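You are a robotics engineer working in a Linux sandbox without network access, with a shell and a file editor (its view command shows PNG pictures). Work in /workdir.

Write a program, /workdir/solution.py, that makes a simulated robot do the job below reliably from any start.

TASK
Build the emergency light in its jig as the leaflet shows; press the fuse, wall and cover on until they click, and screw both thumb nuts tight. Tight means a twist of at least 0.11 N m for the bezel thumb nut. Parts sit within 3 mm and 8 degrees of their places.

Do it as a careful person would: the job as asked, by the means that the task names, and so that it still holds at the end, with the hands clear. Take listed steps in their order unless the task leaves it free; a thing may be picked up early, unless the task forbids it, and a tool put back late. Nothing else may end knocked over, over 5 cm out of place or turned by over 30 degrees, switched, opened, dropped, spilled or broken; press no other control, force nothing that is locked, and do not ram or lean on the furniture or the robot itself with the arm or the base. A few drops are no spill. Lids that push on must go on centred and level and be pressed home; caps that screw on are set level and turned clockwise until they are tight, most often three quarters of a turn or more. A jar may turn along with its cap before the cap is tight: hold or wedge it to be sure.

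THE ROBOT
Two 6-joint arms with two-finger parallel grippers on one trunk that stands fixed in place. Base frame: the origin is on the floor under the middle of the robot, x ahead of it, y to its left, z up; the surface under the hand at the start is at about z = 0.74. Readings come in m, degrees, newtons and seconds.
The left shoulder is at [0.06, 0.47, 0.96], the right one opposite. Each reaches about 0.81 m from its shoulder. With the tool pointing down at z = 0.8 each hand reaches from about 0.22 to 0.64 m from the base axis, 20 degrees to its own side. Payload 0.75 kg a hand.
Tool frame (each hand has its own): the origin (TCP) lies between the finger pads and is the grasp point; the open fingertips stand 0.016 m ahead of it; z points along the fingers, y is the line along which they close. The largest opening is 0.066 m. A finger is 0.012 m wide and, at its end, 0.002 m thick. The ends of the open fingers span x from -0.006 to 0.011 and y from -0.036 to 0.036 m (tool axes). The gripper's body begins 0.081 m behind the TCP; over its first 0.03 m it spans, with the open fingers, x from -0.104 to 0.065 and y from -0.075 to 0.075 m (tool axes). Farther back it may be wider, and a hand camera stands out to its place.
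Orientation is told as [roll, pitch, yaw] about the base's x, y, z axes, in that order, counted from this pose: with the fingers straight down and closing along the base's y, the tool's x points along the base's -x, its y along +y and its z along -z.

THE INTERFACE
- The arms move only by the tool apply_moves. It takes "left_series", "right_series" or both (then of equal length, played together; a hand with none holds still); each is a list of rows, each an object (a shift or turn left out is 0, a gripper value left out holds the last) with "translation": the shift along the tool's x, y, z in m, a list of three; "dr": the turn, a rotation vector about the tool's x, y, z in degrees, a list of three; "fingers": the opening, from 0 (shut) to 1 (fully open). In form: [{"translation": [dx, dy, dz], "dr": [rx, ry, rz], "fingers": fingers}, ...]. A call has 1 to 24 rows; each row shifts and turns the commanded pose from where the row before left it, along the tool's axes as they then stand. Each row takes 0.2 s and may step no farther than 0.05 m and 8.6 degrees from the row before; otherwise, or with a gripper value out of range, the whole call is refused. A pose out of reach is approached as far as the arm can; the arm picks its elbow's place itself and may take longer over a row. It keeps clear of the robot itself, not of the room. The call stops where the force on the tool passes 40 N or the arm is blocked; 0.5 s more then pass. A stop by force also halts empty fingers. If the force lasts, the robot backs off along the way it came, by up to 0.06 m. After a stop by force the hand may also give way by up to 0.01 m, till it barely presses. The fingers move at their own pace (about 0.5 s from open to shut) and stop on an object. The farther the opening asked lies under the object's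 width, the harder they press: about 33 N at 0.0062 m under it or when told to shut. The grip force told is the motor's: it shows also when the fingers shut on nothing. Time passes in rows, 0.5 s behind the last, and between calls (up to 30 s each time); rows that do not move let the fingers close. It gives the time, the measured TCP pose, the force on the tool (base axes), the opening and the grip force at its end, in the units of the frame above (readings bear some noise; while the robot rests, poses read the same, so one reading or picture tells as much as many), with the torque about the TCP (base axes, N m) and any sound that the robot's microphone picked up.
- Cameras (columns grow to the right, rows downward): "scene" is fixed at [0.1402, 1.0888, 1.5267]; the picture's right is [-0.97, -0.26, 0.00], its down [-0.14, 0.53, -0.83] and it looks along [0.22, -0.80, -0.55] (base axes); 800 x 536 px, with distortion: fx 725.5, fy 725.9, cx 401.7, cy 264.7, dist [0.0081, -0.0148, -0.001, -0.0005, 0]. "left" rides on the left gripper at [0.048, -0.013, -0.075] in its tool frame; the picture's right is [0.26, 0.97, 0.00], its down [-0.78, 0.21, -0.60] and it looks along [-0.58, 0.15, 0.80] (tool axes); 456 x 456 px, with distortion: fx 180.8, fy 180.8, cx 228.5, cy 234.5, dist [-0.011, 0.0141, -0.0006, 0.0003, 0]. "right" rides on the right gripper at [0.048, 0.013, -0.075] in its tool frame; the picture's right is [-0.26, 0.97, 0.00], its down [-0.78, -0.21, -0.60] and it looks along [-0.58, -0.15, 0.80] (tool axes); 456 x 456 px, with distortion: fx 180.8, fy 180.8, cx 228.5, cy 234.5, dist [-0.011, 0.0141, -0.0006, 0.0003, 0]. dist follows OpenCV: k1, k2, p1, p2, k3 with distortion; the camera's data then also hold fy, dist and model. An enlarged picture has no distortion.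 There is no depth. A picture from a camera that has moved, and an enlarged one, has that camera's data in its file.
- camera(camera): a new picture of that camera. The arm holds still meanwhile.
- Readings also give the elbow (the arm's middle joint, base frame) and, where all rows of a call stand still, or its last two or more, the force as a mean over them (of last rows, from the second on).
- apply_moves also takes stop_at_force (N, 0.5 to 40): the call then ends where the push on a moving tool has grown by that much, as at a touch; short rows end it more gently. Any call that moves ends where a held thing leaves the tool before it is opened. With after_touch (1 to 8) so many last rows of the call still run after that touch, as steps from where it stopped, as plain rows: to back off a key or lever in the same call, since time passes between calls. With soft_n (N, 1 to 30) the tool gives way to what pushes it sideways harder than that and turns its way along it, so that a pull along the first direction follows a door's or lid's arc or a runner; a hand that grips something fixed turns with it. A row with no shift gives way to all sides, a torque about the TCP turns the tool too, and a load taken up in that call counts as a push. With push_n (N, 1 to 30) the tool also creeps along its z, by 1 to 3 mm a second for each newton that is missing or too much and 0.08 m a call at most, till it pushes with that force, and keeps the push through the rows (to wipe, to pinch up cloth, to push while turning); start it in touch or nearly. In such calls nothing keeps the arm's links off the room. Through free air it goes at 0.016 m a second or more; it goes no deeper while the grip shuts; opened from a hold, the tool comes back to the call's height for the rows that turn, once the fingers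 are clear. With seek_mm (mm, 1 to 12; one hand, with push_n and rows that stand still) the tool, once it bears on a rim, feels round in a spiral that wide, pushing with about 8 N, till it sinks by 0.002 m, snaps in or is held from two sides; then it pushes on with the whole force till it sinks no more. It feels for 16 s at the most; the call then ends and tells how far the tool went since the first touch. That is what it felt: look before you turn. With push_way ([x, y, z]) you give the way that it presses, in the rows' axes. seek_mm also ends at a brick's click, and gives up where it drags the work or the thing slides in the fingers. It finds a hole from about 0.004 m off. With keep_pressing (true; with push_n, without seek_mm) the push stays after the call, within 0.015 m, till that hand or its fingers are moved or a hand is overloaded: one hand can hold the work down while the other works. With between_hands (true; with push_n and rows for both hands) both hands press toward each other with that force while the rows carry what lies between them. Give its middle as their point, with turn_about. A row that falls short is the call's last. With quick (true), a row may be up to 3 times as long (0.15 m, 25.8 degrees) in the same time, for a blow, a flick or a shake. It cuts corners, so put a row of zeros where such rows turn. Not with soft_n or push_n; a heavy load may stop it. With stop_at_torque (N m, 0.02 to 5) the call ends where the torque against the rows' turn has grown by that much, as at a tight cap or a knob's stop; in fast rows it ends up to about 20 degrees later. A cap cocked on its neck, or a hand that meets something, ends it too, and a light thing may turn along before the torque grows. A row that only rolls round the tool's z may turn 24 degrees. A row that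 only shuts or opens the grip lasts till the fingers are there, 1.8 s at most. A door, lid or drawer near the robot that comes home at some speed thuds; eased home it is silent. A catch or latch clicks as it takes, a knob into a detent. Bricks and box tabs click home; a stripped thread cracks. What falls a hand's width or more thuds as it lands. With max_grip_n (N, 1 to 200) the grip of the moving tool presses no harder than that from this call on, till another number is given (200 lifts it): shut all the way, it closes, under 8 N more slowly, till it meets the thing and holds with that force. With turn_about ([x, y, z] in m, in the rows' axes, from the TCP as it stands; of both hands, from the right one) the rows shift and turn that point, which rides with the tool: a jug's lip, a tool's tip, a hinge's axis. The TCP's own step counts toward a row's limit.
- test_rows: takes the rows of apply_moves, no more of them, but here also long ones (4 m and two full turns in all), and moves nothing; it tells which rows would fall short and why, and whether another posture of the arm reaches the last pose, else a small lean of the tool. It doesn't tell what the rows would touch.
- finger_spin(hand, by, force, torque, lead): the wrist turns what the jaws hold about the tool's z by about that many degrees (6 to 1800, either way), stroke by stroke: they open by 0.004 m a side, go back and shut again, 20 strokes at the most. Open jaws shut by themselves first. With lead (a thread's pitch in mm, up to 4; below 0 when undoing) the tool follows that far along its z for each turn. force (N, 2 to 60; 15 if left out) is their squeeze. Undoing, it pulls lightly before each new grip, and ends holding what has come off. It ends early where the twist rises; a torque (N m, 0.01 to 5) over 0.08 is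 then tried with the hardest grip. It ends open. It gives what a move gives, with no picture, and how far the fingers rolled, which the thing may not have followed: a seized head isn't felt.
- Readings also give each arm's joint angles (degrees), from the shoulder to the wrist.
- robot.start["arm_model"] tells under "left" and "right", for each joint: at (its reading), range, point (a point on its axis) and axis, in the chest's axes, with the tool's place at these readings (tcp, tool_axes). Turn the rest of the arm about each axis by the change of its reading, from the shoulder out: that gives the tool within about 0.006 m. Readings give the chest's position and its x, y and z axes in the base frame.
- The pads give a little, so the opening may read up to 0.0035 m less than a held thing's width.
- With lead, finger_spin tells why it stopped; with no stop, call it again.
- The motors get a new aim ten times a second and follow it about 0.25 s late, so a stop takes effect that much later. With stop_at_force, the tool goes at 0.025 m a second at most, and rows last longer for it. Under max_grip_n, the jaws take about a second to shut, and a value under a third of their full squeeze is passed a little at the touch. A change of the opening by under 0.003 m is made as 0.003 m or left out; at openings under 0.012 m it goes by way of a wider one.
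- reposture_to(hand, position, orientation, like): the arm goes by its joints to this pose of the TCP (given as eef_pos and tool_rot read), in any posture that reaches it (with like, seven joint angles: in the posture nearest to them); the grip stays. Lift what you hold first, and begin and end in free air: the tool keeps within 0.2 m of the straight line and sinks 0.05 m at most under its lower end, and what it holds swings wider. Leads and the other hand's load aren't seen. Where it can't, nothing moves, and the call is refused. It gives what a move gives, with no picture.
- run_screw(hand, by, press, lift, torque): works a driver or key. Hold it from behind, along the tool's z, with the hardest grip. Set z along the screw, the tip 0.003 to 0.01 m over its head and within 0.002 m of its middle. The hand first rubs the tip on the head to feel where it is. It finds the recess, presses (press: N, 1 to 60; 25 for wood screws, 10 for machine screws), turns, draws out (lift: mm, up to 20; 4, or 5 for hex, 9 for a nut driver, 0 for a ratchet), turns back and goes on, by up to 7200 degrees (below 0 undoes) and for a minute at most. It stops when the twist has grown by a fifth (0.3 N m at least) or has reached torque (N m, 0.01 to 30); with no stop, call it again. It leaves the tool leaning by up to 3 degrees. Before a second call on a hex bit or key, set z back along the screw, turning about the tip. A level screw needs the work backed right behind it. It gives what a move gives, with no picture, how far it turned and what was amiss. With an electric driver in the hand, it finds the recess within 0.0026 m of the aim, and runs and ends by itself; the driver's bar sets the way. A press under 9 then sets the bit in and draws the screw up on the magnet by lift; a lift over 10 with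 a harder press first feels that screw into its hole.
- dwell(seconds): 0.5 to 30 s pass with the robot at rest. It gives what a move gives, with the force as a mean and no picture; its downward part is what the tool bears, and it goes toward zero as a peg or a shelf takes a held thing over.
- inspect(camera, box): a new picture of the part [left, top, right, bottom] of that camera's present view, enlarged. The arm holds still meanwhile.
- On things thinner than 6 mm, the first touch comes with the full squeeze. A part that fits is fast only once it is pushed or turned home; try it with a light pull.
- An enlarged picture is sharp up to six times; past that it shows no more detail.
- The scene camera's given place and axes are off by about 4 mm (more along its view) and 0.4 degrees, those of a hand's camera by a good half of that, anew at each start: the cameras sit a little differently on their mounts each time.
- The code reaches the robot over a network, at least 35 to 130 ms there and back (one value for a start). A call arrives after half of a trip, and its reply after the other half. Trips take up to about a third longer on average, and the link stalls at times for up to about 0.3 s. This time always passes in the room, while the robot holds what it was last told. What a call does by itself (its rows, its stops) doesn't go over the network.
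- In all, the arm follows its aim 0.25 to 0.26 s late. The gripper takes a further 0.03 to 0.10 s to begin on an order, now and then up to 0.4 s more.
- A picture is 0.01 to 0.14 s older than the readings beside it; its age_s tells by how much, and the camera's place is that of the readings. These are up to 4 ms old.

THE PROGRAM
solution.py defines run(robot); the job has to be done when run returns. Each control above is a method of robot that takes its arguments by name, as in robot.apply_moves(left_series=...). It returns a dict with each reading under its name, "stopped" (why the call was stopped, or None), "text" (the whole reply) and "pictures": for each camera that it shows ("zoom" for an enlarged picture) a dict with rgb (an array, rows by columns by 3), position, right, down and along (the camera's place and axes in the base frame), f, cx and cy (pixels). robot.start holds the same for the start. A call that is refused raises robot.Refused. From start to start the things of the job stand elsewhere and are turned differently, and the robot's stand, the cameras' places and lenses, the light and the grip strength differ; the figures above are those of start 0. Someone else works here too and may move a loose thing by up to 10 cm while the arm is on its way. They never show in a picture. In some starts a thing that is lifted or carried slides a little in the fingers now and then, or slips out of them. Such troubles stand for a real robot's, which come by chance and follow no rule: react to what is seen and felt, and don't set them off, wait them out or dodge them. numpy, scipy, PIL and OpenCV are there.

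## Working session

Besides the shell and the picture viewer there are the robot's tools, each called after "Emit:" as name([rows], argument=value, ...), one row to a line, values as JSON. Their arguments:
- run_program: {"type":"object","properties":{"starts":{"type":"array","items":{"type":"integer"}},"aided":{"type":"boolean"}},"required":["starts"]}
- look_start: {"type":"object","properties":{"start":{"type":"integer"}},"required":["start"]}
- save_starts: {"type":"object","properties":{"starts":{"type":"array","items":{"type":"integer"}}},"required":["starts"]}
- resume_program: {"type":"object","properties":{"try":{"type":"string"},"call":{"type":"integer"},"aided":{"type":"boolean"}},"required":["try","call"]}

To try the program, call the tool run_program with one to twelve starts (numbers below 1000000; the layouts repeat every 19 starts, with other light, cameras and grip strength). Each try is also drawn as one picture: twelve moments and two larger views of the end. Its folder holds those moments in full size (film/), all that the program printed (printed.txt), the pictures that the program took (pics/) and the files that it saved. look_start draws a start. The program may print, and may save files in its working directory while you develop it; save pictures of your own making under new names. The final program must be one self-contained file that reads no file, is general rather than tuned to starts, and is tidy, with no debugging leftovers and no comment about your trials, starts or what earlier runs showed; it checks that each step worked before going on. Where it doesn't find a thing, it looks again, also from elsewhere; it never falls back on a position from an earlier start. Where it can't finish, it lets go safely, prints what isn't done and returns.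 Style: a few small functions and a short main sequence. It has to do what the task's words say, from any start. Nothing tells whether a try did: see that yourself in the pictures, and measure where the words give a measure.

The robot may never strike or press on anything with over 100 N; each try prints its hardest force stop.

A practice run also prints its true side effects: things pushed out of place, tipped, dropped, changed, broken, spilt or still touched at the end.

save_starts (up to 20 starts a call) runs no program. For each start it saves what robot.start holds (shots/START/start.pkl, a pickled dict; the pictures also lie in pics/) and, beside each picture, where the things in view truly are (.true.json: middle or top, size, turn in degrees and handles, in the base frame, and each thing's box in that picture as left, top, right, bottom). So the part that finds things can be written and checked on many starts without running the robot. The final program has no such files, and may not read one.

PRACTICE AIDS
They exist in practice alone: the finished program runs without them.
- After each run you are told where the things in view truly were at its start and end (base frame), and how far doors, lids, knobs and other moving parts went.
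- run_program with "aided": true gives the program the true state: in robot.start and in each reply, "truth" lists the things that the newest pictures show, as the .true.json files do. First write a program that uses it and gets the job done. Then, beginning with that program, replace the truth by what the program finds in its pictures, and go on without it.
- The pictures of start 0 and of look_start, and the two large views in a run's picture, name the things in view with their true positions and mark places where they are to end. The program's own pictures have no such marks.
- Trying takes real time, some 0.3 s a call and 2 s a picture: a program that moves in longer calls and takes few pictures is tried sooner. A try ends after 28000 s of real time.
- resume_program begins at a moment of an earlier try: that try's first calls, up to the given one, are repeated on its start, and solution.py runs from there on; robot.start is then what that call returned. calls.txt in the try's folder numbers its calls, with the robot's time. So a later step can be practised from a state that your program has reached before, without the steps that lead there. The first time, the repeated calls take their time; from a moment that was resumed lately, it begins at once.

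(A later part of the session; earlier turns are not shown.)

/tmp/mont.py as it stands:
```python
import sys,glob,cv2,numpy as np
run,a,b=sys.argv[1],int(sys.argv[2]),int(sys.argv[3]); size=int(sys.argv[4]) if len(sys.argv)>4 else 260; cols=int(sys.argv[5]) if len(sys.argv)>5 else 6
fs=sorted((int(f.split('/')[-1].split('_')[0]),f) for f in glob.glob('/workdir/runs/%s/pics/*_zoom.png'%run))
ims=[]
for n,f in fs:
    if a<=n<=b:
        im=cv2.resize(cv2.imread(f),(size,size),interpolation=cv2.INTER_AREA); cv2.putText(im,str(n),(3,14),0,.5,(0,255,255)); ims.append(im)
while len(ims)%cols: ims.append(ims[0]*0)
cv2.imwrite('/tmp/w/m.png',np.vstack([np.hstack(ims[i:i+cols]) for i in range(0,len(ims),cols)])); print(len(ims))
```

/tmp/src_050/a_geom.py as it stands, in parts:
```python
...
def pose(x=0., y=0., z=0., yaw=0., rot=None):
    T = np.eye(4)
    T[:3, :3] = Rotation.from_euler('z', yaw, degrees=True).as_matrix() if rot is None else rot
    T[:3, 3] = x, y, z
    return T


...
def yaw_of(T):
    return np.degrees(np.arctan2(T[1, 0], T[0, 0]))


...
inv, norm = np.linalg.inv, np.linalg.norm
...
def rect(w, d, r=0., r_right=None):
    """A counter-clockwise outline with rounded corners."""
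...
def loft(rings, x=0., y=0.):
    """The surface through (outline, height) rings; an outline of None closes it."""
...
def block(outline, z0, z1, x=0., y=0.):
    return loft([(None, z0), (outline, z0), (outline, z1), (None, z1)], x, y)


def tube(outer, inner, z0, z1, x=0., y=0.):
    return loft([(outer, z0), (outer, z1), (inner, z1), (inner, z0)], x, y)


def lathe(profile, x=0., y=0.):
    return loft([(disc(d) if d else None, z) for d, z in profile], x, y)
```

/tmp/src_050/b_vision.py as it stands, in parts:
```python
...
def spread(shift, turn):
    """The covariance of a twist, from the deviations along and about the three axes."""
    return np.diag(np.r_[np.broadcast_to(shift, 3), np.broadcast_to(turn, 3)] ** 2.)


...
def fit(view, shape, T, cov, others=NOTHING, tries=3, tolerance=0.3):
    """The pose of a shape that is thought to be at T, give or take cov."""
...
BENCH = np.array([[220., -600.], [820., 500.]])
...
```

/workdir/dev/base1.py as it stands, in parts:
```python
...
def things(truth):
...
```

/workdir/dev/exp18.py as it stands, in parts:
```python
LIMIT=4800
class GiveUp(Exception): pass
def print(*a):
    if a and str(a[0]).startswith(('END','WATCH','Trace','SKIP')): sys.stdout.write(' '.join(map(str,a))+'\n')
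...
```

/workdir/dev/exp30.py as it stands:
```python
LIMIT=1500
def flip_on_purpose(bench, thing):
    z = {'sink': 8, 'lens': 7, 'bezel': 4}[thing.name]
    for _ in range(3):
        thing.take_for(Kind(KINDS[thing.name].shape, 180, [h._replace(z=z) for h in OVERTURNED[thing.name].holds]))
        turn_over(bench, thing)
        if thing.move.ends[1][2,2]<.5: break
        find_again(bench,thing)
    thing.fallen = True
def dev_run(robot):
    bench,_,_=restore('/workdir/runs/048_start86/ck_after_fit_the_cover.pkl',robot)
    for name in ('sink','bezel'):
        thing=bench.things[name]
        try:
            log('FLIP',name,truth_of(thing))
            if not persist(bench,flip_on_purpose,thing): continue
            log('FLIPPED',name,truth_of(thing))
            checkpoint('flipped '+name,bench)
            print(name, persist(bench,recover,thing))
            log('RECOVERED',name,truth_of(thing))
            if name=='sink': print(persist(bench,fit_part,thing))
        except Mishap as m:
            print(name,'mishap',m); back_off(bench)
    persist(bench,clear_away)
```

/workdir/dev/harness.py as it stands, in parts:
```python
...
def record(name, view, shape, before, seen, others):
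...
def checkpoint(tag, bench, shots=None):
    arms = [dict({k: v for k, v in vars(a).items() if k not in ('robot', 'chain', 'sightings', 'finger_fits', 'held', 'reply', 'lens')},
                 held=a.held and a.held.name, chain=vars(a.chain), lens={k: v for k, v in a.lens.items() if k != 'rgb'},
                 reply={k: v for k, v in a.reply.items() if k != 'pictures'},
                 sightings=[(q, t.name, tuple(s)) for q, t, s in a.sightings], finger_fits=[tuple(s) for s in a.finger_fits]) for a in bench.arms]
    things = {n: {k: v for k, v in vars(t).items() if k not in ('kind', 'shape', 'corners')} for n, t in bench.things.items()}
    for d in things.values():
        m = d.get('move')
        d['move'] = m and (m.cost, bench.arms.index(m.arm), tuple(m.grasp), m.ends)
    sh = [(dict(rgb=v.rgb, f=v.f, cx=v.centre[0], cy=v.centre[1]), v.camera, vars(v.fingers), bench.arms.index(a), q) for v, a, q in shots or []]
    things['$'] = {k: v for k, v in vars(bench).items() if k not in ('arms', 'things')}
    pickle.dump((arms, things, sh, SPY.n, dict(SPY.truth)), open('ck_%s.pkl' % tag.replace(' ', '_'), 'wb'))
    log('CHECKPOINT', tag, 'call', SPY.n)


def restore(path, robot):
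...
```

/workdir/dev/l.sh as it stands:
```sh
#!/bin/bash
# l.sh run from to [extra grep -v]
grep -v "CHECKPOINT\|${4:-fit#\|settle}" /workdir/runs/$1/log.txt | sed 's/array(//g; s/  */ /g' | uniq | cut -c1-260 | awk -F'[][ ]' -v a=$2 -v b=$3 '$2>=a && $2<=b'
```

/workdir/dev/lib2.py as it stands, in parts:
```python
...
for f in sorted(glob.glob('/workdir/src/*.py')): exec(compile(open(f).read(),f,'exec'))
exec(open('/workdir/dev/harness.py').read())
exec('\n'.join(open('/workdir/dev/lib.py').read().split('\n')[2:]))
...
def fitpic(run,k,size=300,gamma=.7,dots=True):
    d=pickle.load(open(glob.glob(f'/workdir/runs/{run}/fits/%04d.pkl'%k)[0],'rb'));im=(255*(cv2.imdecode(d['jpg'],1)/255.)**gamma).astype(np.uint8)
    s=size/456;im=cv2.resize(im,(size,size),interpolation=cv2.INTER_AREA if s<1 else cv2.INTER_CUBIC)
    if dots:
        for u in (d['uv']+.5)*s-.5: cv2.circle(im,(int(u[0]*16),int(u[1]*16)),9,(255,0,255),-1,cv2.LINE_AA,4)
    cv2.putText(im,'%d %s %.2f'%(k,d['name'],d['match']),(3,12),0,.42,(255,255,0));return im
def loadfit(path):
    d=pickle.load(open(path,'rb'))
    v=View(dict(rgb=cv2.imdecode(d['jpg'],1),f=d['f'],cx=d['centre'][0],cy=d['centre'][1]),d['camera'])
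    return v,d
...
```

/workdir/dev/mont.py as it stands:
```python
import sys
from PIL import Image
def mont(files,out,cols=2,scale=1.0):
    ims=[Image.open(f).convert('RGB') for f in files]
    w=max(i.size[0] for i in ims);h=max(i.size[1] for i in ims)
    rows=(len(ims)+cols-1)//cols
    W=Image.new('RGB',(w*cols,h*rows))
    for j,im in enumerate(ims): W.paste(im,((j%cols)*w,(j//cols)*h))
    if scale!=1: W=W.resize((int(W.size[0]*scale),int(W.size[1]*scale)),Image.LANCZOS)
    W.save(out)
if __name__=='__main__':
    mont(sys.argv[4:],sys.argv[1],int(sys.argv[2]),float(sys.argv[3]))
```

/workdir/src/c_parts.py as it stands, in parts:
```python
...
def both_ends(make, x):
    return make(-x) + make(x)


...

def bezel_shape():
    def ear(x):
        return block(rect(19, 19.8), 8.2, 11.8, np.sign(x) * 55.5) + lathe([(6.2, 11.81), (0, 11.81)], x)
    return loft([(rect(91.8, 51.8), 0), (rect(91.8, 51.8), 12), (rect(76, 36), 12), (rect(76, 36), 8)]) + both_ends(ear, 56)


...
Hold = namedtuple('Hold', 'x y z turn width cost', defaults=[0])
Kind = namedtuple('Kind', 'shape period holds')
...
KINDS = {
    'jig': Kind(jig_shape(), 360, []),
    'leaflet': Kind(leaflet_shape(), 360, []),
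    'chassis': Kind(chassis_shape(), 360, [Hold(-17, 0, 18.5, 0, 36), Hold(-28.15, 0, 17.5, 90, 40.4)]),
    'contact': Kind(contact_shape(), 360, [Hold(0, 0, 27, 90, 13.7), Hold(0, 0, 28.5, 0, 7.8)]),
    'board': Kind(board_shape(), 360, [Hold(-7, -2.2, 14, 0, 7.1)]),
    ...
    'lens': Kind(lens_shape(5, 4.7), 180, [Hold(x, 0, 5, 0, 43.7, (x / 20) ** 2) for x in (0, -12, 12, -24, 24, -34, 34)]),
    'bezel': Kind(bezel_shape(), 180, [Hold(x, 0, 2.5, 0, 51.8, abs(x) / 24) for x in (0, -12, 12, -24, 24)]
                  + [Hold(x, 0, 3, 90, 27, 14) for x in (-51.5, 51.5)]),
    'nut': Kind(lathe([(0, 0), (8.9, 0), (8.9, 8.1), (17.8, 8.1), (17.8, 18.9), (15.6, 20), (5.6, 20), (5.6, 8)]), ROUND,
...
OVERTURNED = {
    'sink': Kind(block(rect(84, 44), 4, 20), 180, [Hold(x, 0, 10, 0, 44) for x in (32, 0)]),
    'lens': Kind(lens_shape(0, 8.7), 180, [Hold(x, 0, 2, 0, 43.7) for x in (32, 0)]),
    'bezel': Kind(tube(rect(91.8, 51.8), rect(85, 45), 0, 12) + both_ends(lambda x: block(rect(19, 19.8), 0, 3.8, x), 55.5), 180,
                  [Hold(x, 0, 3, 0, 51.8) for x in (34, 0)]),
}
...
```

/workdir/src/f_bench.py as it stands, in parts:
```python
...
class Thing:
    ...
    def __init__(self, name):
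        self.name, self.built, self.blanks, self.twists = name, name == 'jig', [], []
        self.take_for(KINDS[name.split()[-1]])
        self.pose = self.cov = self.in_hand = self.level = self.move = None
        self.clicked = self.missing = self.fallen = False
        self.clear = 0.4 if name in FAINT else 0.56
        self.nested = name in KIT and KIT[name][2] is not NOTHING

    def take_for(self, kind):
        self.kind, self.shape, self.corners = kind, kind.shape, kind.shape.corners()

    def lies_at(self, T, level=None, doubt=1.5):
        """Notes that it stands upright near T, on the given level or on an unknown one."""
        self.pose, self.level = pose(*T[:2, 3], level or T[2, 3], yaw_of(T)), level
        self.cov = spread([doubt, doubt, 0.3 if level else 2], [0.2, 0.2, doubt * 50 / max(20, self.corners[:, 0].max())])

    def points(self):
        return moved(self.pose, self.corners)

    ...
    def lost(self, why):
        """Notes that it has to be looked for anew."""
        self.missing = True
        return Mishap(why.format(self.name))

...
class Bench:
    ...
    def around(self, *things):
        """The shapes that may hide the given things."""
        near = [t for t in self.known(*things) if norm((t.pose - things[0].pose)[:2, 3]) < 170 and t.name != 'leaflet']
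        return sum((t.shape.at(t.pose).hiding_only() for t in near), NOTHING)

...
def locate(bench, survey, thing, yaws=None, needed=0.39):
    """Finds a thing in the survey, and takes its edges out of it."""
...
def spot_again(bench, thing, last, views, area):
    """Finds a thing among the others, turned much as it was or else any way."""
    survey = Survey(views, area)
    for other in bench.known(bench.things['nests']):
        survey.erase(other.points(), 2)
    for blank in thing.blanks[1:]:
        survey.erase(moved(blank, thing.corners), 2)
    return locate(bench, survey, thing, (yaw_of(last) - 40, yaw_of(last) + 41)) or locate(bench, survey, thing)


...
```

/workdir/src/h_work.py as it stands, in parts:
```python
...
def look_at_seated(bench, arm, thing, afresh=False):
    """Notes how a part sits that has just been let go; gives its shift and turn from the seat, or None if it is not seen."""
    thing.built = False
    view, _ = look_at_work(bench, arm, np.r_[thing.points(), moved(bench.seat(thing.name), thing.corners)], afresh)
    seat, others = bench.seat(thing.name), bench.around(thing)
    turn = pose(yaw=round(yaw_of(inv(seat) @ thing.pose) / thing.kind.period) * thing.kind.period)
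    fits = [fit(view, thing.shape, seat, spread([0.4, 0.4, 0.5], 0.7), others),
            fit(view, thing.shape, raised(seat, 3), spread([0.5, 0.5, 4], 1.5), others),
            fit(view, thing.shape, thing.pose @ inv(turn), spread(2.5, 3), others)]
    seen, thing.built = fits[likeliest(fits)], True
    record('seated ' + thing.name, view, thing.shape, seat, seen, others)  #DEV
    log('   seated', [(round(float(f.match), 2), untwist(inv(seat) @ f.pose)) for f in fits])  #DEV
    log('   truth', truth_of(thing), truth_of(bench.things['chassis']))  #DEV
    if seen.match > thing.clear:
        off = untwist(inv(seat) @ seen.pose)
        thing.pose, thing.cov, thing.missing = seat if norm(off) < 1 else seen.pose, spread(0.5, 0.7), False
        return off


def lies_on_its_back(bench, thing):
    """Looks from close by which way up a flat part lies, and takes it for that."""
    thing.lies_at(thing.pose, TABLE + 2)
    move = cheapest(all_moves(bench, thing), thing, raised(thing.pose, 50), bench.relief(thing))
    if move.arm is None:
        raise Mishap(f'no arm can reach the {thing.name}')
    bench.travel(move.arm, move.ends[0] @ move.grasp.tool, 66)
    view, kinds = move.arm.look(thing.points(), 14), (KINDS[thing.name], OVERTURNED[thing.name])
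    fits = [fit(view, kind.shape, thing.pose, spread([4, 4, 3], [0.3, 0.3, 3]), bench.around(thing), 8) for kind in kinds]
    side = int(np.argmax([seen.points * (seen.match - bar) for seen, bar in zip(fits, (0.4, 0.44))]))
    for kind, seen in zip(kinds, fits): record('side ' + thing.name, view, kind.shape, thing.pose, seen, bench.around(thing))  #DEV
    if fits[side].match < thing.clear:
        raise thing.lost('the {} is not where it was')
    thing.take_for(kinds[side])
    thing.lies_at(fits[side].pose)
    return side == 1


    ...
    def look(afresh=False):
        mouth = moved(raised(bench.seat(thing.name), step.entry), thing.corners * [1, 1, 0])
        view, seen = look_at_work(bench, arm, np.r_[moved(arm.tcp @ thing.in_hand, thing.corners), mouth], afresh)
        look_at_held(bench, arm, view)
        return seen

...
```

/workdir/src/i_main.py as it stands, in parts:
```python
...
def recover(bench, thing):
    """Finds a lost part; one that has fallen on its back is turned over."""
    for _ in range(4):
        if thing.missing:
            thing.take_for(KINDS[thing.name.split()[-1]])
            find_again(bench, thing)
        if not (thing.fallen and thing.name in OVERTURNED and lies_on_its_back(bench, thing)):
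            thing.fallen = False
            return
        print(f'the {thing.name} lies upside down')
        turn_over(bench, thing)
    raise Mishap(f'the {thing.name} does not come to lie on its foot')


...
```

```bash
cd /workdir; dev/l.sh 053_start86 0 520 settle | cut -c1-250 | head -70; grep -n "FLIP bezel" -A40 runs/053_start86/log.txt | grep -v settle | cut -c1-220 | head -40; python /tmp/mont.py 053_start86 462 530 230 8
```

```text
[405 0] FLIP sink ([303., 207., 754.]), 'yaw', -18.0, 'tilt', 0, [0.744, 0.764])
[413 656] PLAN sink left cost 6.7 lean -30 grasp [32. 0. 10.5] 0 to [333.05 252.66 786.94] 30 stretch [245, 497]
[413 656] TURN sink left 6.7 lean -30 [333.05 252.66 786.94] [ 12.01 56.53 81.09 45.05 111.36 -151.07]
[417 668] fit#0 sink m=0.87 n=718 d=[ 0.5 -1.79 -0.03 -0.09 0.24 -0.01]
[418 669] TEXT apply_moves ["left hand out of reach, approached as far as the arm can: row 2 (row 2: the arm would meet the robot's body; short by 0.013 m and 0.0 degrees)"] None
[418 669] MISHAP the left arm stopped: out of reach
[430 688] PLAN sink left cost 6.8 lean -15 grasp [32. 0. 9.29] 0 to [403.34 304.95 786.94] -120 stretch [438, 461]
[430 688] TURN sink left 6.8 lean -15 [403.34 304.95 786.94] [ 58.48 59.35 92.06 -66.77 107.65 153.76]
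[434 696] fit#1 sink m=0.88 n=710 d=[ 0.78 -0.21 0.14 -0.04 0.02 -0.02]
[436 698] fit#2 sink m=0.85 n=925 d=[-0.02 0.12 0.22 -0.05 -0.01 0.04]
[437 699] down 62 [0.1 0.52 0.27 0.05 0.28 0.24]
[438 699] fit#3 sink m=0.84 n=922 d=[-0.2 0.1 0.38 -0.03 0.02 -0. ]
[439 701] gripped sink gap 43.3 width 44 slip [-0.1 -0.34 -0.06 -0.06 -0.23 0.21] 32.8
[443 710] fit#4 held sink m=0.88 n=923 d=[0.03 0.02 0.43 0.08 0.24 0.12]
[443 710] held [0.88, 0.88, 0.88]
[448 717] FLIPPED sink ([384., 265., 754.]), 'yaw', -120.0, 'tilt', 180, [0.744, 0.764])
[454 724] fit#5 sink m=0.34 n=484 d=[ 0.51 -1.48 2.42 -0.03 -0.01 0.21]
[454 724] fit#6 sink m=0.19 n=531 d=[-0.76 1.35 3.43 -0.01 -0.02 -0.08]
[454 724] fit#7 sink m=0.25 n=603 d=[-6.88 2.09 -1.69 0.01 -0.01 -0.54]
[454 724] fit#8 sink m=0.24 n=372 d=[-0.27 -3.54 0.08 0.05 0. 4.86]
[454 724] locate sink [(0.34, 0.13, 384.0, 263.0, 742.0), (0.19, 0.1, 522.0, 153.0, 742.0), (0.25, 0.08, 436.0, 251.0, 742.0)]
[454 724] fit#9 sink m=0.34 n=484 d=[ 0.46 -0.26 2.4 0.03 0.01 -1.55]
[454 724] fit#10 sink m=0.19 n=600 d=[ 0.21 -1.8 0.36 0.01 -0.02 -2.02]
[454 724] fit#11 sink m=0.22 n=156 d=[-4.95 -0.18 0.45 -0.04 -0.04 3.08]
[454 724] fit#12 sink m=0.14 n=550 d=[-2.69 -1.15 -0.05 0. -0.05 1.88]
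[454 724] locate sink [(0.34, 0.14, 382.0, 263.0, 742.0), (0.22, 0.12, 494.0, 155.0, 742.0), (0.14, 0.1, 338.0, 425.0, 742.0)]
[492 758] fit#13 sink m=0.21 n=462 d=[-0.34 0.42 -0.03 -0.02 -0.02 2.68]
[492 758] fit#14 sink m=0.19 n=497 d=[-2.57 -0.14 -2.17 0.01 0. 2.96]
[492 758] fit#15 sink m=0.15 n=597 d=[-0.47 -0.27 -1.58 0.01 0.01 1.39]
[492 758] locate sink [(0.21, 0.18, 504.0, -512.0, 742.0), (0.19, 0.18, 512.0, -476.0, 742.0), (0.15, 0.17, 310.0, -134.0, 742.0)]
[492 758] fit#16 sink m=0.19 n=493 d=[-2.88 -2.23 0.81 -0.01 -0.07 -1.34]
[492 758] fit#17 sink m=0.20 n=595 d=[ 3.47 -0.7 -2.26 0.01 0.02 0.21]
[492 758] fit#18 sink m=0.22 n=503 d=[-0.39 -0.17 0.45 0.02 -0.02 -2.15]
[492 758] locate sink [(0.19, 0.17, 518.0, -488.0, 742.0), (0.2, 0.17, 308.0, -134.0, 742.0), (0.22, 0.16, 506.0, -512.0, 742.0)]
625:[1792 2039] FLIP bezel (array([ 506., -275.,  750.]), 'yaw', 113.0, 'tilt', 0, [0.744, 0.756])
626-[1799 2048] PLAN bezel right cost 4.8 lean 30 grasp [34.   0.   6.5] 180 to [ 485.87 -223.57  809.11] -67 stretch [505, 523]
627-[1799 2048] TURN bezel right 4.8 lean 30 [ 485.87 -223.57  809.11] [ 3.71 58.47 71.71 70.11 97.69 46.74]
628-[1801 2053]   fit#448 bezel m=0.78 n=600 d=[ 0.56 -4.03 -0.8   0.01 -0.18  0.31]
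629-[1803 2055]   fit#449 bezel m=0.84 n=881 d=[-0.14  0.23  0.22  0.06 -0.02 -0.07]
632-[1805 2057]    down 66 [-1.87  0.18  4.39  0.54  0.47  0.4 ]
637-[1809 2060]   fit#450 bezel m=0.47 n=901 d=[ 0.36 -0.21 -0.67  0.06  0.14  0.05]
638-[1810 2062]   gripped bezel gap 50.3 width 51.8 slip [ 1.57  2.77  2.7  -0.4  -0.11  0.61] 32.8
639-[1815 2072]   fit#451 held bezel m=0.87 n=904 d=[ 0.51 -0.25  0.43 -0.55  1.05  0.42]
640-[1815 2072]    held [0.87, 0.87, 0.87]
642-[1820 2080] FLIPPED bezel (array([ 509., -276.,  750.]), 'yaw', 112.0, 'tilt', 180, [0.744, 0.756])
643-[1820 2080] CHECKPOINT flipped bezel call 1820
644-[1826 2086] CHECKPOINT again1826 call 1826
645-[1826 2086]   fit#452 bezel m=0.58 n=583 d=[ 1.66 -0.1  -3.12 -0.01  0.13 -0.66]
646-[1826 2086]   fit#453 bezel m=0.40 n=379 d=[ 1.26 -1.07 -1.17 -0.26 -0.04 -0.  ]
647-[1826 2086]   fit#454 bezel m=0.11 n=392 d=[ 4.68 -0.44  0.87 -0.01  0.03 -2.56]
648-[1826 2086]   fit#455 bezel m=0.11 n=457 d=[-0.1  -0.84 -0.15  0.    0.03 -1.71]
649-[1826 2086]   fit#456 bezel m=0.19 n=421 d=[-0.98  2.89  2.21  0.   -0.07 -1.91]
650-[1826 2086]   fit#457 bezel m=0.19 n=419 d=[ 3.4   1.11  1.33  0.06 -0.04  0.11]
651-[1826 2086] locate bezel [(0.58, 0.62, 507.0, -279.0, 738.0), (0.11, 0.08, 510.0, -105.0, 742.0), (0.19, 0.08, 468.0, -282.0, 742.0)]
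652-[1828 2091]   fit#458 side bezel m=0.52 n=629 d=[-2.82  0.69 -5.9   0.05 -0.19 -0.05]
653-[1828 2091]   fit#459 side bezel m=0.51 n=637 d=[-3.1   0.69  0.12 -0.12 -0.23  0.13]
654-[1828 2091] MISHAP the bezel is not where it was
655-[1837 2102] CHECKPOINT again1837 call 1837
656-[1837 2102]   fit#460 bezel m=0.68 n=319 d=[-2.57  0.96 -5.31 -0.05  0.06  0.73]
657-[1837 2102]   fit#461 bezel m=0.56 n=272 d=[ 1.39 -0.47 -1.99  0.05  0.01 -0.06]
658-[1837 2102]   fit#462 bezel m=0.15 n=258 d=[ 1.26 -1.98  1.3   0.03 -0.02  0.21]
659-[1837 2102]   fit#463 bezel m=0.25 n=258 d=[-0.44 -4.13 -0.71  0.01  0.01 -5.15]
660-[1837 2102]   fit#464 bezel m=0.15 n=474 d=[ 2.29 -0.75 -0.55 -0.   -0.03 -2.1 ]
661-[1837 2102] locate bezel [(0.68, 0.56, 507.0, -278.0, 735.0), (0.25, 0.08, 468.0, -282.0, 742.0), (0.15, 0.06, 438.0, -309.0, 742.0)]
662-Traceback (most recent call last):
663-  File "solution.py", line 2006, in run
664-    dev_run(spy)
665-    ~~~~~~~^^^^^
32
```

View /tmp/w/m.png

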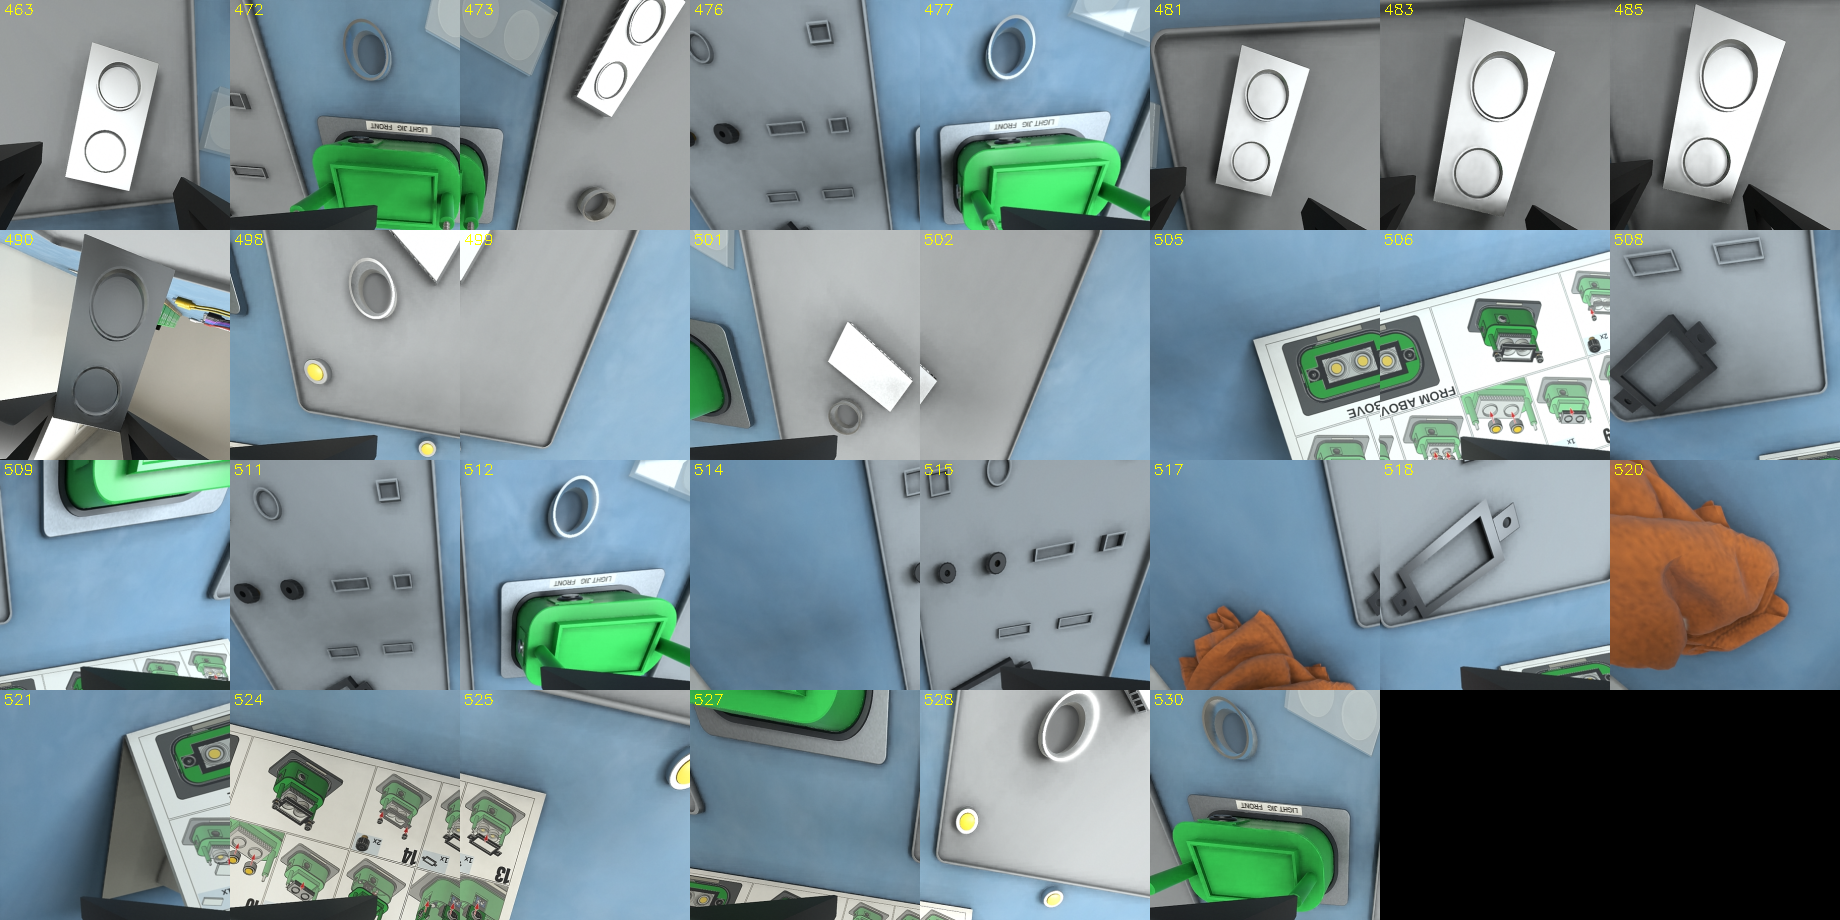

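```bash
cd /workdir; cat > /tmp/t60.py <<'EOF'
exec(open('/workdir/dev/lib2.py').read())
cv2.imwrite('/tmp/w/m.png',np.hstack([fitpic('053_start86',459,700,.5,False),fitpic('053_start86',459,700,.5)])[...,::-1])
EOF
timeout 100 python /tmp/t60.py
```

```text
(no output)
```

View /tmp/w/m.png

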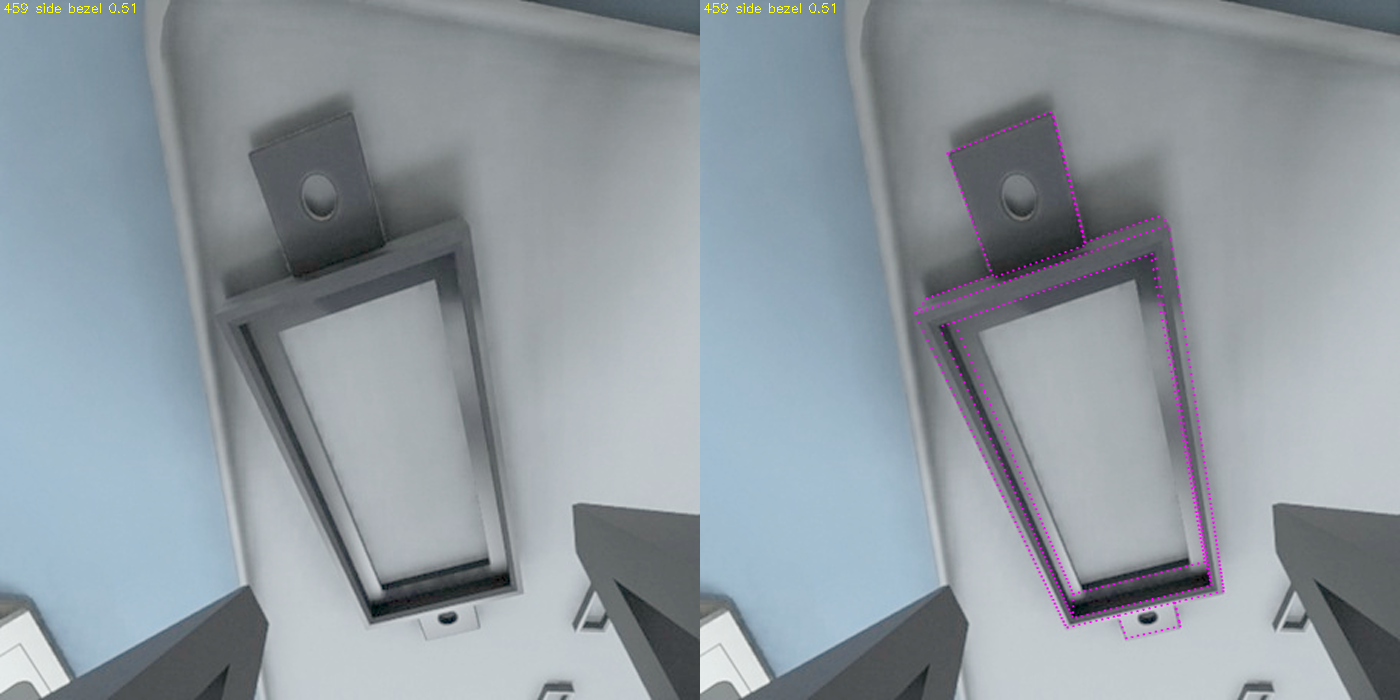

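```bash
cd /workdir; ls runs/053_start86/*.pkl | head -5; cat > /tmp/t61.py <<'EOF'
exec(open('/workdir/dev/lib2.py').read())
QUIET=True
v,d=loadfit('/workdir/runs/053_start86/fits/0459.pkl')
def shape(h,iw,idp,l,e):
    def ear(x): return block(rect(19, 19.8), 0.2, e, np.sign(x) * 55.5) + lathe([(6.2, e+.01), (0, e+.01)], x)
    return loft([(rect(91.8, 51.8), 0), (rect(91.8, 51.8), h), (rect(iw, idp), h), (rect(iw, idp), l), (rect(76, 36), l), (rect(76, 36), 0)]) + both_ends(ear, 56)
p=np.array([12,85,45,4,3.8]); T=d['pose']
def sc(p): return fit(v,shape(*p),T,spread(1,.5))
best=sc(p); print(best.match,best.points)
for step in (1,.5,.25):
  for rep in range(2):
    for i in range(5):
        for s in (-step,step):
            q=p.copy(); q[i]+=s; f=sc(q)
            if f.match>best.match+.002: best,p,T=f,q,f.pose
print(p,best.match,best.points,best.pose[:3,3])
EOF
export OMP_NUM_THREADS=1 OPENBLAS_NUM_THREADS=1; timeout 300 python /tmp/t61.py
```

```text
runs/053_start86/ck_again1034.pkl
runs/053_start86/ck_again1042.pkl
runs/053_start86/ck_again1080.pkl
runs/053_start86/ck_again1118.pkl
runs/053_start86/ck_again1126.pkl
0.6372227607216261 919
[10.75 85.5  45.    4.    3.8 ] 0.6850600878362754 923 [ 506.59 -276.12  743.65]
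```

```bash
cd /workdir; python - <<'EOF'
p='src/c_parts.py'; s=open(p).read()
s=s.replace('''def bezel_shape():
    def ear(x):
        return block(rect(19, 19.8), 8.2, 11.8, np.sign(x) * 55.5) + lathe([(6.2, 11.81), (0, 11.81)], x)
    return loft([(rect(91.8, 51.8), 0), (rect(91.8, 51.8), 12), (rect(76, 36), 12), (rect(76, 36), 8)]) + both_ends(ear, 56)
''','''def bezel_shape(profile, ears):
    def ear(x):
        return block(rect(19, 19.8), ears - 3.6, ears, np.sign(x) * 55.5) + lathe([(6.2, ears + 0.01), (0, ears + 0.01)], x)
    return loft([(rect(40 + depth, depth), z) for depth, z in profile]) + both_ends(ear, 56)
''')
s=s.replace('''    'bezel': Kind(bezel_shape(), 180, [Hold(x, 0, 2.5, 0, 51.8, abs(x) / 24) for x in (0, -12, 12, -24, 24)]
''','''    'bezel': Kind(bezel_shape([(51.8, 0), (51.8, 12), (36, 12), (36, 8)], 11.8), 180,
                  [Hold(x, 0, 2.5, 0, 51.8, abs(x) / 24) for x in (0, -12, 12, -24, 24)]
''')
s=s.replace('''    'bezel': Kind(tube(rect(91.8, 51.8), rect(85, 45), 0, 12) + both_ends(lambda x: block(rect(19, 19.8), 0, 3.8, x), 55.5), 180,
''','''    'bezel': Kind(bezel_shape([(51.8, 0), (51.8, 11), (45.2, 11), (45.2, 4), (36, 4), (36, 0)], 3.8), 180,
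''')
open(p,'w').write(s)
p='src/f_bench.py'; s=open(p).read()
s=s.replace('''        self.take_for(KINDS[name.split()[-1]])
''','''        self.sides = [KINDS[name.split()[-1]]] + ([OVERTURNED[name]] if name in OVERTURNED else [])
        self.take_for(self.sides[0])
''')
s=s.replace('''    """Finds a thing among the others, turned much as it was or else any way."""''','''    """Finds a thing among the others, turned much as it was or else any way; after a fall, on either side."""''')
s=s.replace('''    return locate(bench, survey, thing, (yaw_of(last) - 40, yaw_of(last) + 41)) or locate(bench, survey, thing)
''','''    for side in thing.sides[:1 + thing.fallen]:
        thing.take_for(side)
        if locate(bench, survey, thing, (yaw_of(last) - 40, yaw_of(last) + 41)) or locate(bench, survey, thing):
            return True
    return False
''')
open(p,'w').write(s)
p='src/h_work.py'; s=open(p).read()
a=s.index("    view, kinds = move.arm.look(thing.points(), 14)"); b=s.index("    thing.lies_at(fits[side].pose)")
s=s[:a]+'''    view, others = move.arm.look(thing.points(), 14), bench.around(thing)
    fits = [fit(view, kind.shape, thing.pose, spread([4, 4, 3], [0.3, 0.3, 3]), others, 8) for kind in thing.sides]
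    side = int(np.argmax([seen.points * (seen.match - bar) for seen, bar in zip(fits, (0.4, 0.44))]))
    for kind, seen in zip(thing.sides, fits): record('side ' + thing.name, view, kind.shape, thing.pose, seen, others)  #DEV
    if fits[side].match < 0.85 * thing.clear:
        raise thing.lost('the {} is not where it was')
    thing.take_for(thing.sides[side])
'''+s[b:]
open(p,'w').write(s)
p='src/i_main.py'; s=open(p).read()
s=s.replace("            thing.take_for(KINDS[thing.name.split()[-1]])\n","")
open(p,'w').write(s)
p='dev/harness.py'; s=open(p).read()
s=s.replace("if k not in ('kind', 'shape', 'corners')","if k not in ('kind', 'shape', 'corners', 'sides')")
open(p,'w').write(s)
EOF
cat > /tmp/t62.py <<'EOF'
exec(open('/workdir/dev/lib2.py').read())
for ck,name in (('454','sink'),('492','sink'),('530','sink'),('1826','bezel'),('1837','bezel')):
    b,shots,_=restore('/workdir/runs/053_start86/ck_again%s.pkl'%ck,None)
    t=b.things[name]; t.fallen=True
    last=pose(390,280,750,-120) if name=='sink' else pose(486,-224,750,-67); x,y=last[:2,3]
    area=np.clip([(x - 150, y - 150), (x + 150, y + 150)], *BENCH) if len(shots)<6 else BENCH
    print(ck,spot_again(b,t,last,[v for v,_,_ in shots],area),t.sides.index(t.kind),None if t.pose is None else t.pose[:3,3])
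EOF
export OMP_NUM_THREADS=1 OPENBLAS_NUM_THREADS=1; timeout 300 python /tmp/t62.py; sed -n 28,42p src/i_main.py
```

```text
locate sink [(0.35, 0.13, 382.0, 264.0, 742.0), (0.26, 0.08, 436.0, 250.0, 742.0), (0.13, 0.08, 364.0, 226.0, 742.0)]
locate sink [(0.34, 0.14, 384.0, 262.0, 742.0), (0.17, 0.1, 514.0, 422.0, 742.0), (0.14, 0.09, 480.0, 422.0, 742.0)]
locate sink [(0.91, 0.53, 382.0, 263.0, 741.0), (0.23, 0.12, 422.0, 222.0, 742.0), (0.3, 0.07, 434.0, 254.0, 742.0)]
454 True 1 [382.37 263.41 741.08]
locate sink [(0.21, 0.18, 504.0, -512.0, 742.0), (0.18, 0.18, 512.0, -476.0, 742.0), (0.16, 0.17, 310.0, -134.0, 742.0)]
locate sink [(0.19, 0.17, 518.0, -488.0, 742.0), (0.2, 0.17, 308.0, -134.0, 742.0), (0.22, 0.16, 506.0, -512.0, 742.0)]
locate sink [(0.84, 0.5, 382.0, 265.0, 742.0), (0.2, 0.21, 520.0, -478.0, 742.0), (0.19, 0.11, 294.0, -284.0, 742.0)]
492 True 1 [382.08 265.4  741.6 ]
locate sink [(0.22, 0.2, 290.0, -288.0, 742.0), (0.19, 0.17, 358.0, -292.0, 742.0), (0.21, 0.13, 520.0, -490.0, 742.0)]
locate sink [(0.25, 0.19, 292.0, -286.0, 742.0), (0.2, 0.18, 358.0, -290.0, 742.0), (0.19, 0.16, 514.0, -478.0, 742.0)]
locate sink [(0.94, 0.46, 383.0, 265.0, 742.0), (0.23, 0.22, 518.0, -480.0, 742.0), (0.46, 0.12, 277.0, -292.0, 742.0)]
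530 True 1 [382.61 265.34 742.37]
locate bezel [(0.58, 0.6, 507.0, -279.0, 738.0), (0.18, 0.08, 468.0, -284.0, 742.0), (0.14, 0.07, 510.0, -104.0, 742.0)]
1826 True 0 [ 507.01 -279.13  737.72]
locate bezel [(0.68, 0.61, 507.0, -278.0, 735.0), (0.22, 0.08, 468.0, -284.0, 742.0), (0.15, 0.07, 513.0, -107.0, 742.0)]
1837 True 0 [ 507.05 -277.71  734.73]


def recover(bench, thing):
    """Finds a lost part; one that has fallen on its back is turned over."""
    for _ in range(4):
        if thing.missing:
            find_again(bench, thing)
        if not (thing.fallen and thing.name in OVERTURNED and lies_on_its_back(bench, thing)):
            thing.fallen = False
            return
        print(f'the {thing.name} lies upside down')
        turn_over(bench, thing)
    raise Mishap(f'the {thing.name} does not come to lie on its foot')
```

```bash
cd /workdir; python - <<'EOF'
p='src/h_work.py'; s=open(p).read()
s=s.replace('''        thing.pose, thing.cov, thing.missing = seat if norm(off) < 1 else seen.pose, spread(0.5, 0.7), False
''','''        thing.pose, thing.cov = seat if norm(off) < 1 else seen.pose, spread(0.5, 0.7)
        thing.missing = thing.fallen = False
''')
open(p,'w').write(s)
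p='dev/exp30.py'; s=open(p).read()
s=s.replace("LIMIT=1500","LIMIT=480")
open(p,'w').write(s)
EOF
dev/mk.sh dev/exp30.py
```

```text
(no output)
```

Emit:
resume_program(try="048_start86", call=405, aided=true)

```text
start 86: the program ran to its end; ended at 958 s after 195 calls; force stops 0; side effects: none; picture: runs/054_start86/film.png
truly, at the start (base frame, m): light chassis middle [0.296, 0.35, 0.759], turned -90.0 degrees; heat sink middle [0.303, 0.207, 0.754], turned -18.0 degrees; lamp lens middle [0.29, 0.094, 0.746], turned -108.0 degrees; reflector cup middle [0.44, 0.236, 0.756], turned -90.0 degrees; led module middle [0.584, 0.301, 0.748], turned -7.0 degrees; reflector cup middle [0.519, 0.025, 0.752], turned 177.0 degrees; led module middle [0.516, 0.172, 0.752], turned -90.0 degrees; lens bezel middle [0.509, -0.273, 0.75], turned 113.0 degrees; red battery contact middle [0.36, -0.144, 0.763], turned -91.0 degrees; black battery contact middle [0.292, -0.143, 0.763], turned -91.0 degrees; changeover relay middle [0.298, -0.2, 0.762], turned -91.0 degrees; charger board middle [0.362, -0.201, 0.757], turned -91.0 degrees; capacitor middle [0.297, -0.257, 0.757], turned -91.0 degrees; switch panel middle [0.442, -0.165, 0.761], turned -91.0 degrees; socket panel middle [0.438, -0.237, 0.761], turned -91.0 degrees; housing wall middle [0.404, 0.35, 0.772], turned -90.0 degrees
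truly, at the end (base frame, m): light chassis middle [0.424, 0.02, 0.767], turned -90.0 degrees; heat sink middle [0.424, 0.02, 0.836], turned -91.0 degrees; lamp lens middle [0.29, 0.094, 0.746], turned -108.0 degrees; led module middle [0.584, 0.301, 0.748], turned -7.0 degrees; reflector cup middle [0.317, -0.003, 0.752], turned 162.0 degrees; led module middle [0.516, 0.172, 0.752], turned -90.0 degrees; lens bezel middle [0.508, -0.272, 0.75], turned 115.0 degrees; switch panel middle [0.393, -0.008, 0.797], turned -90.0 degrees; housing wall middle [0.424, 0.02, 0.786], turned -90.0 degrees; lamp cover middle [0.424, 0.02, 0.851], turned -91.0 degrees; bezel thumb nut middle [0.362, -0.266, 0.754], turned -89.0 degrees; bezel thumb nut middle [0.363, -0.316, 0.754], turned -88.0 degrees; housing parts tray middle [0.404, 0.288, 0.746], turned -90.0 degrees; electrical parts tray middle [0.403, -0.229, 0.746], turned -89.0 degrees; orange workshop t-shirt middle [0.609, -0.489, 0.776], its own corners (two of the hem, then the upper outer ends) [[0.613, -0.408, 0.742], [0.632, -0.484, 0.741], [0.511, -0.505, 0.741], [0.682, -0.428, 0.743]], the middle of its top edge [0.557, -0.579, 0.742], 17% lying open
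the left arm stopped: out of reach
the sink lies upside down
sink True
True
the bezel lies upside down
bezel True
END calls 600 clock 957.6 real 298 cpu 29
```

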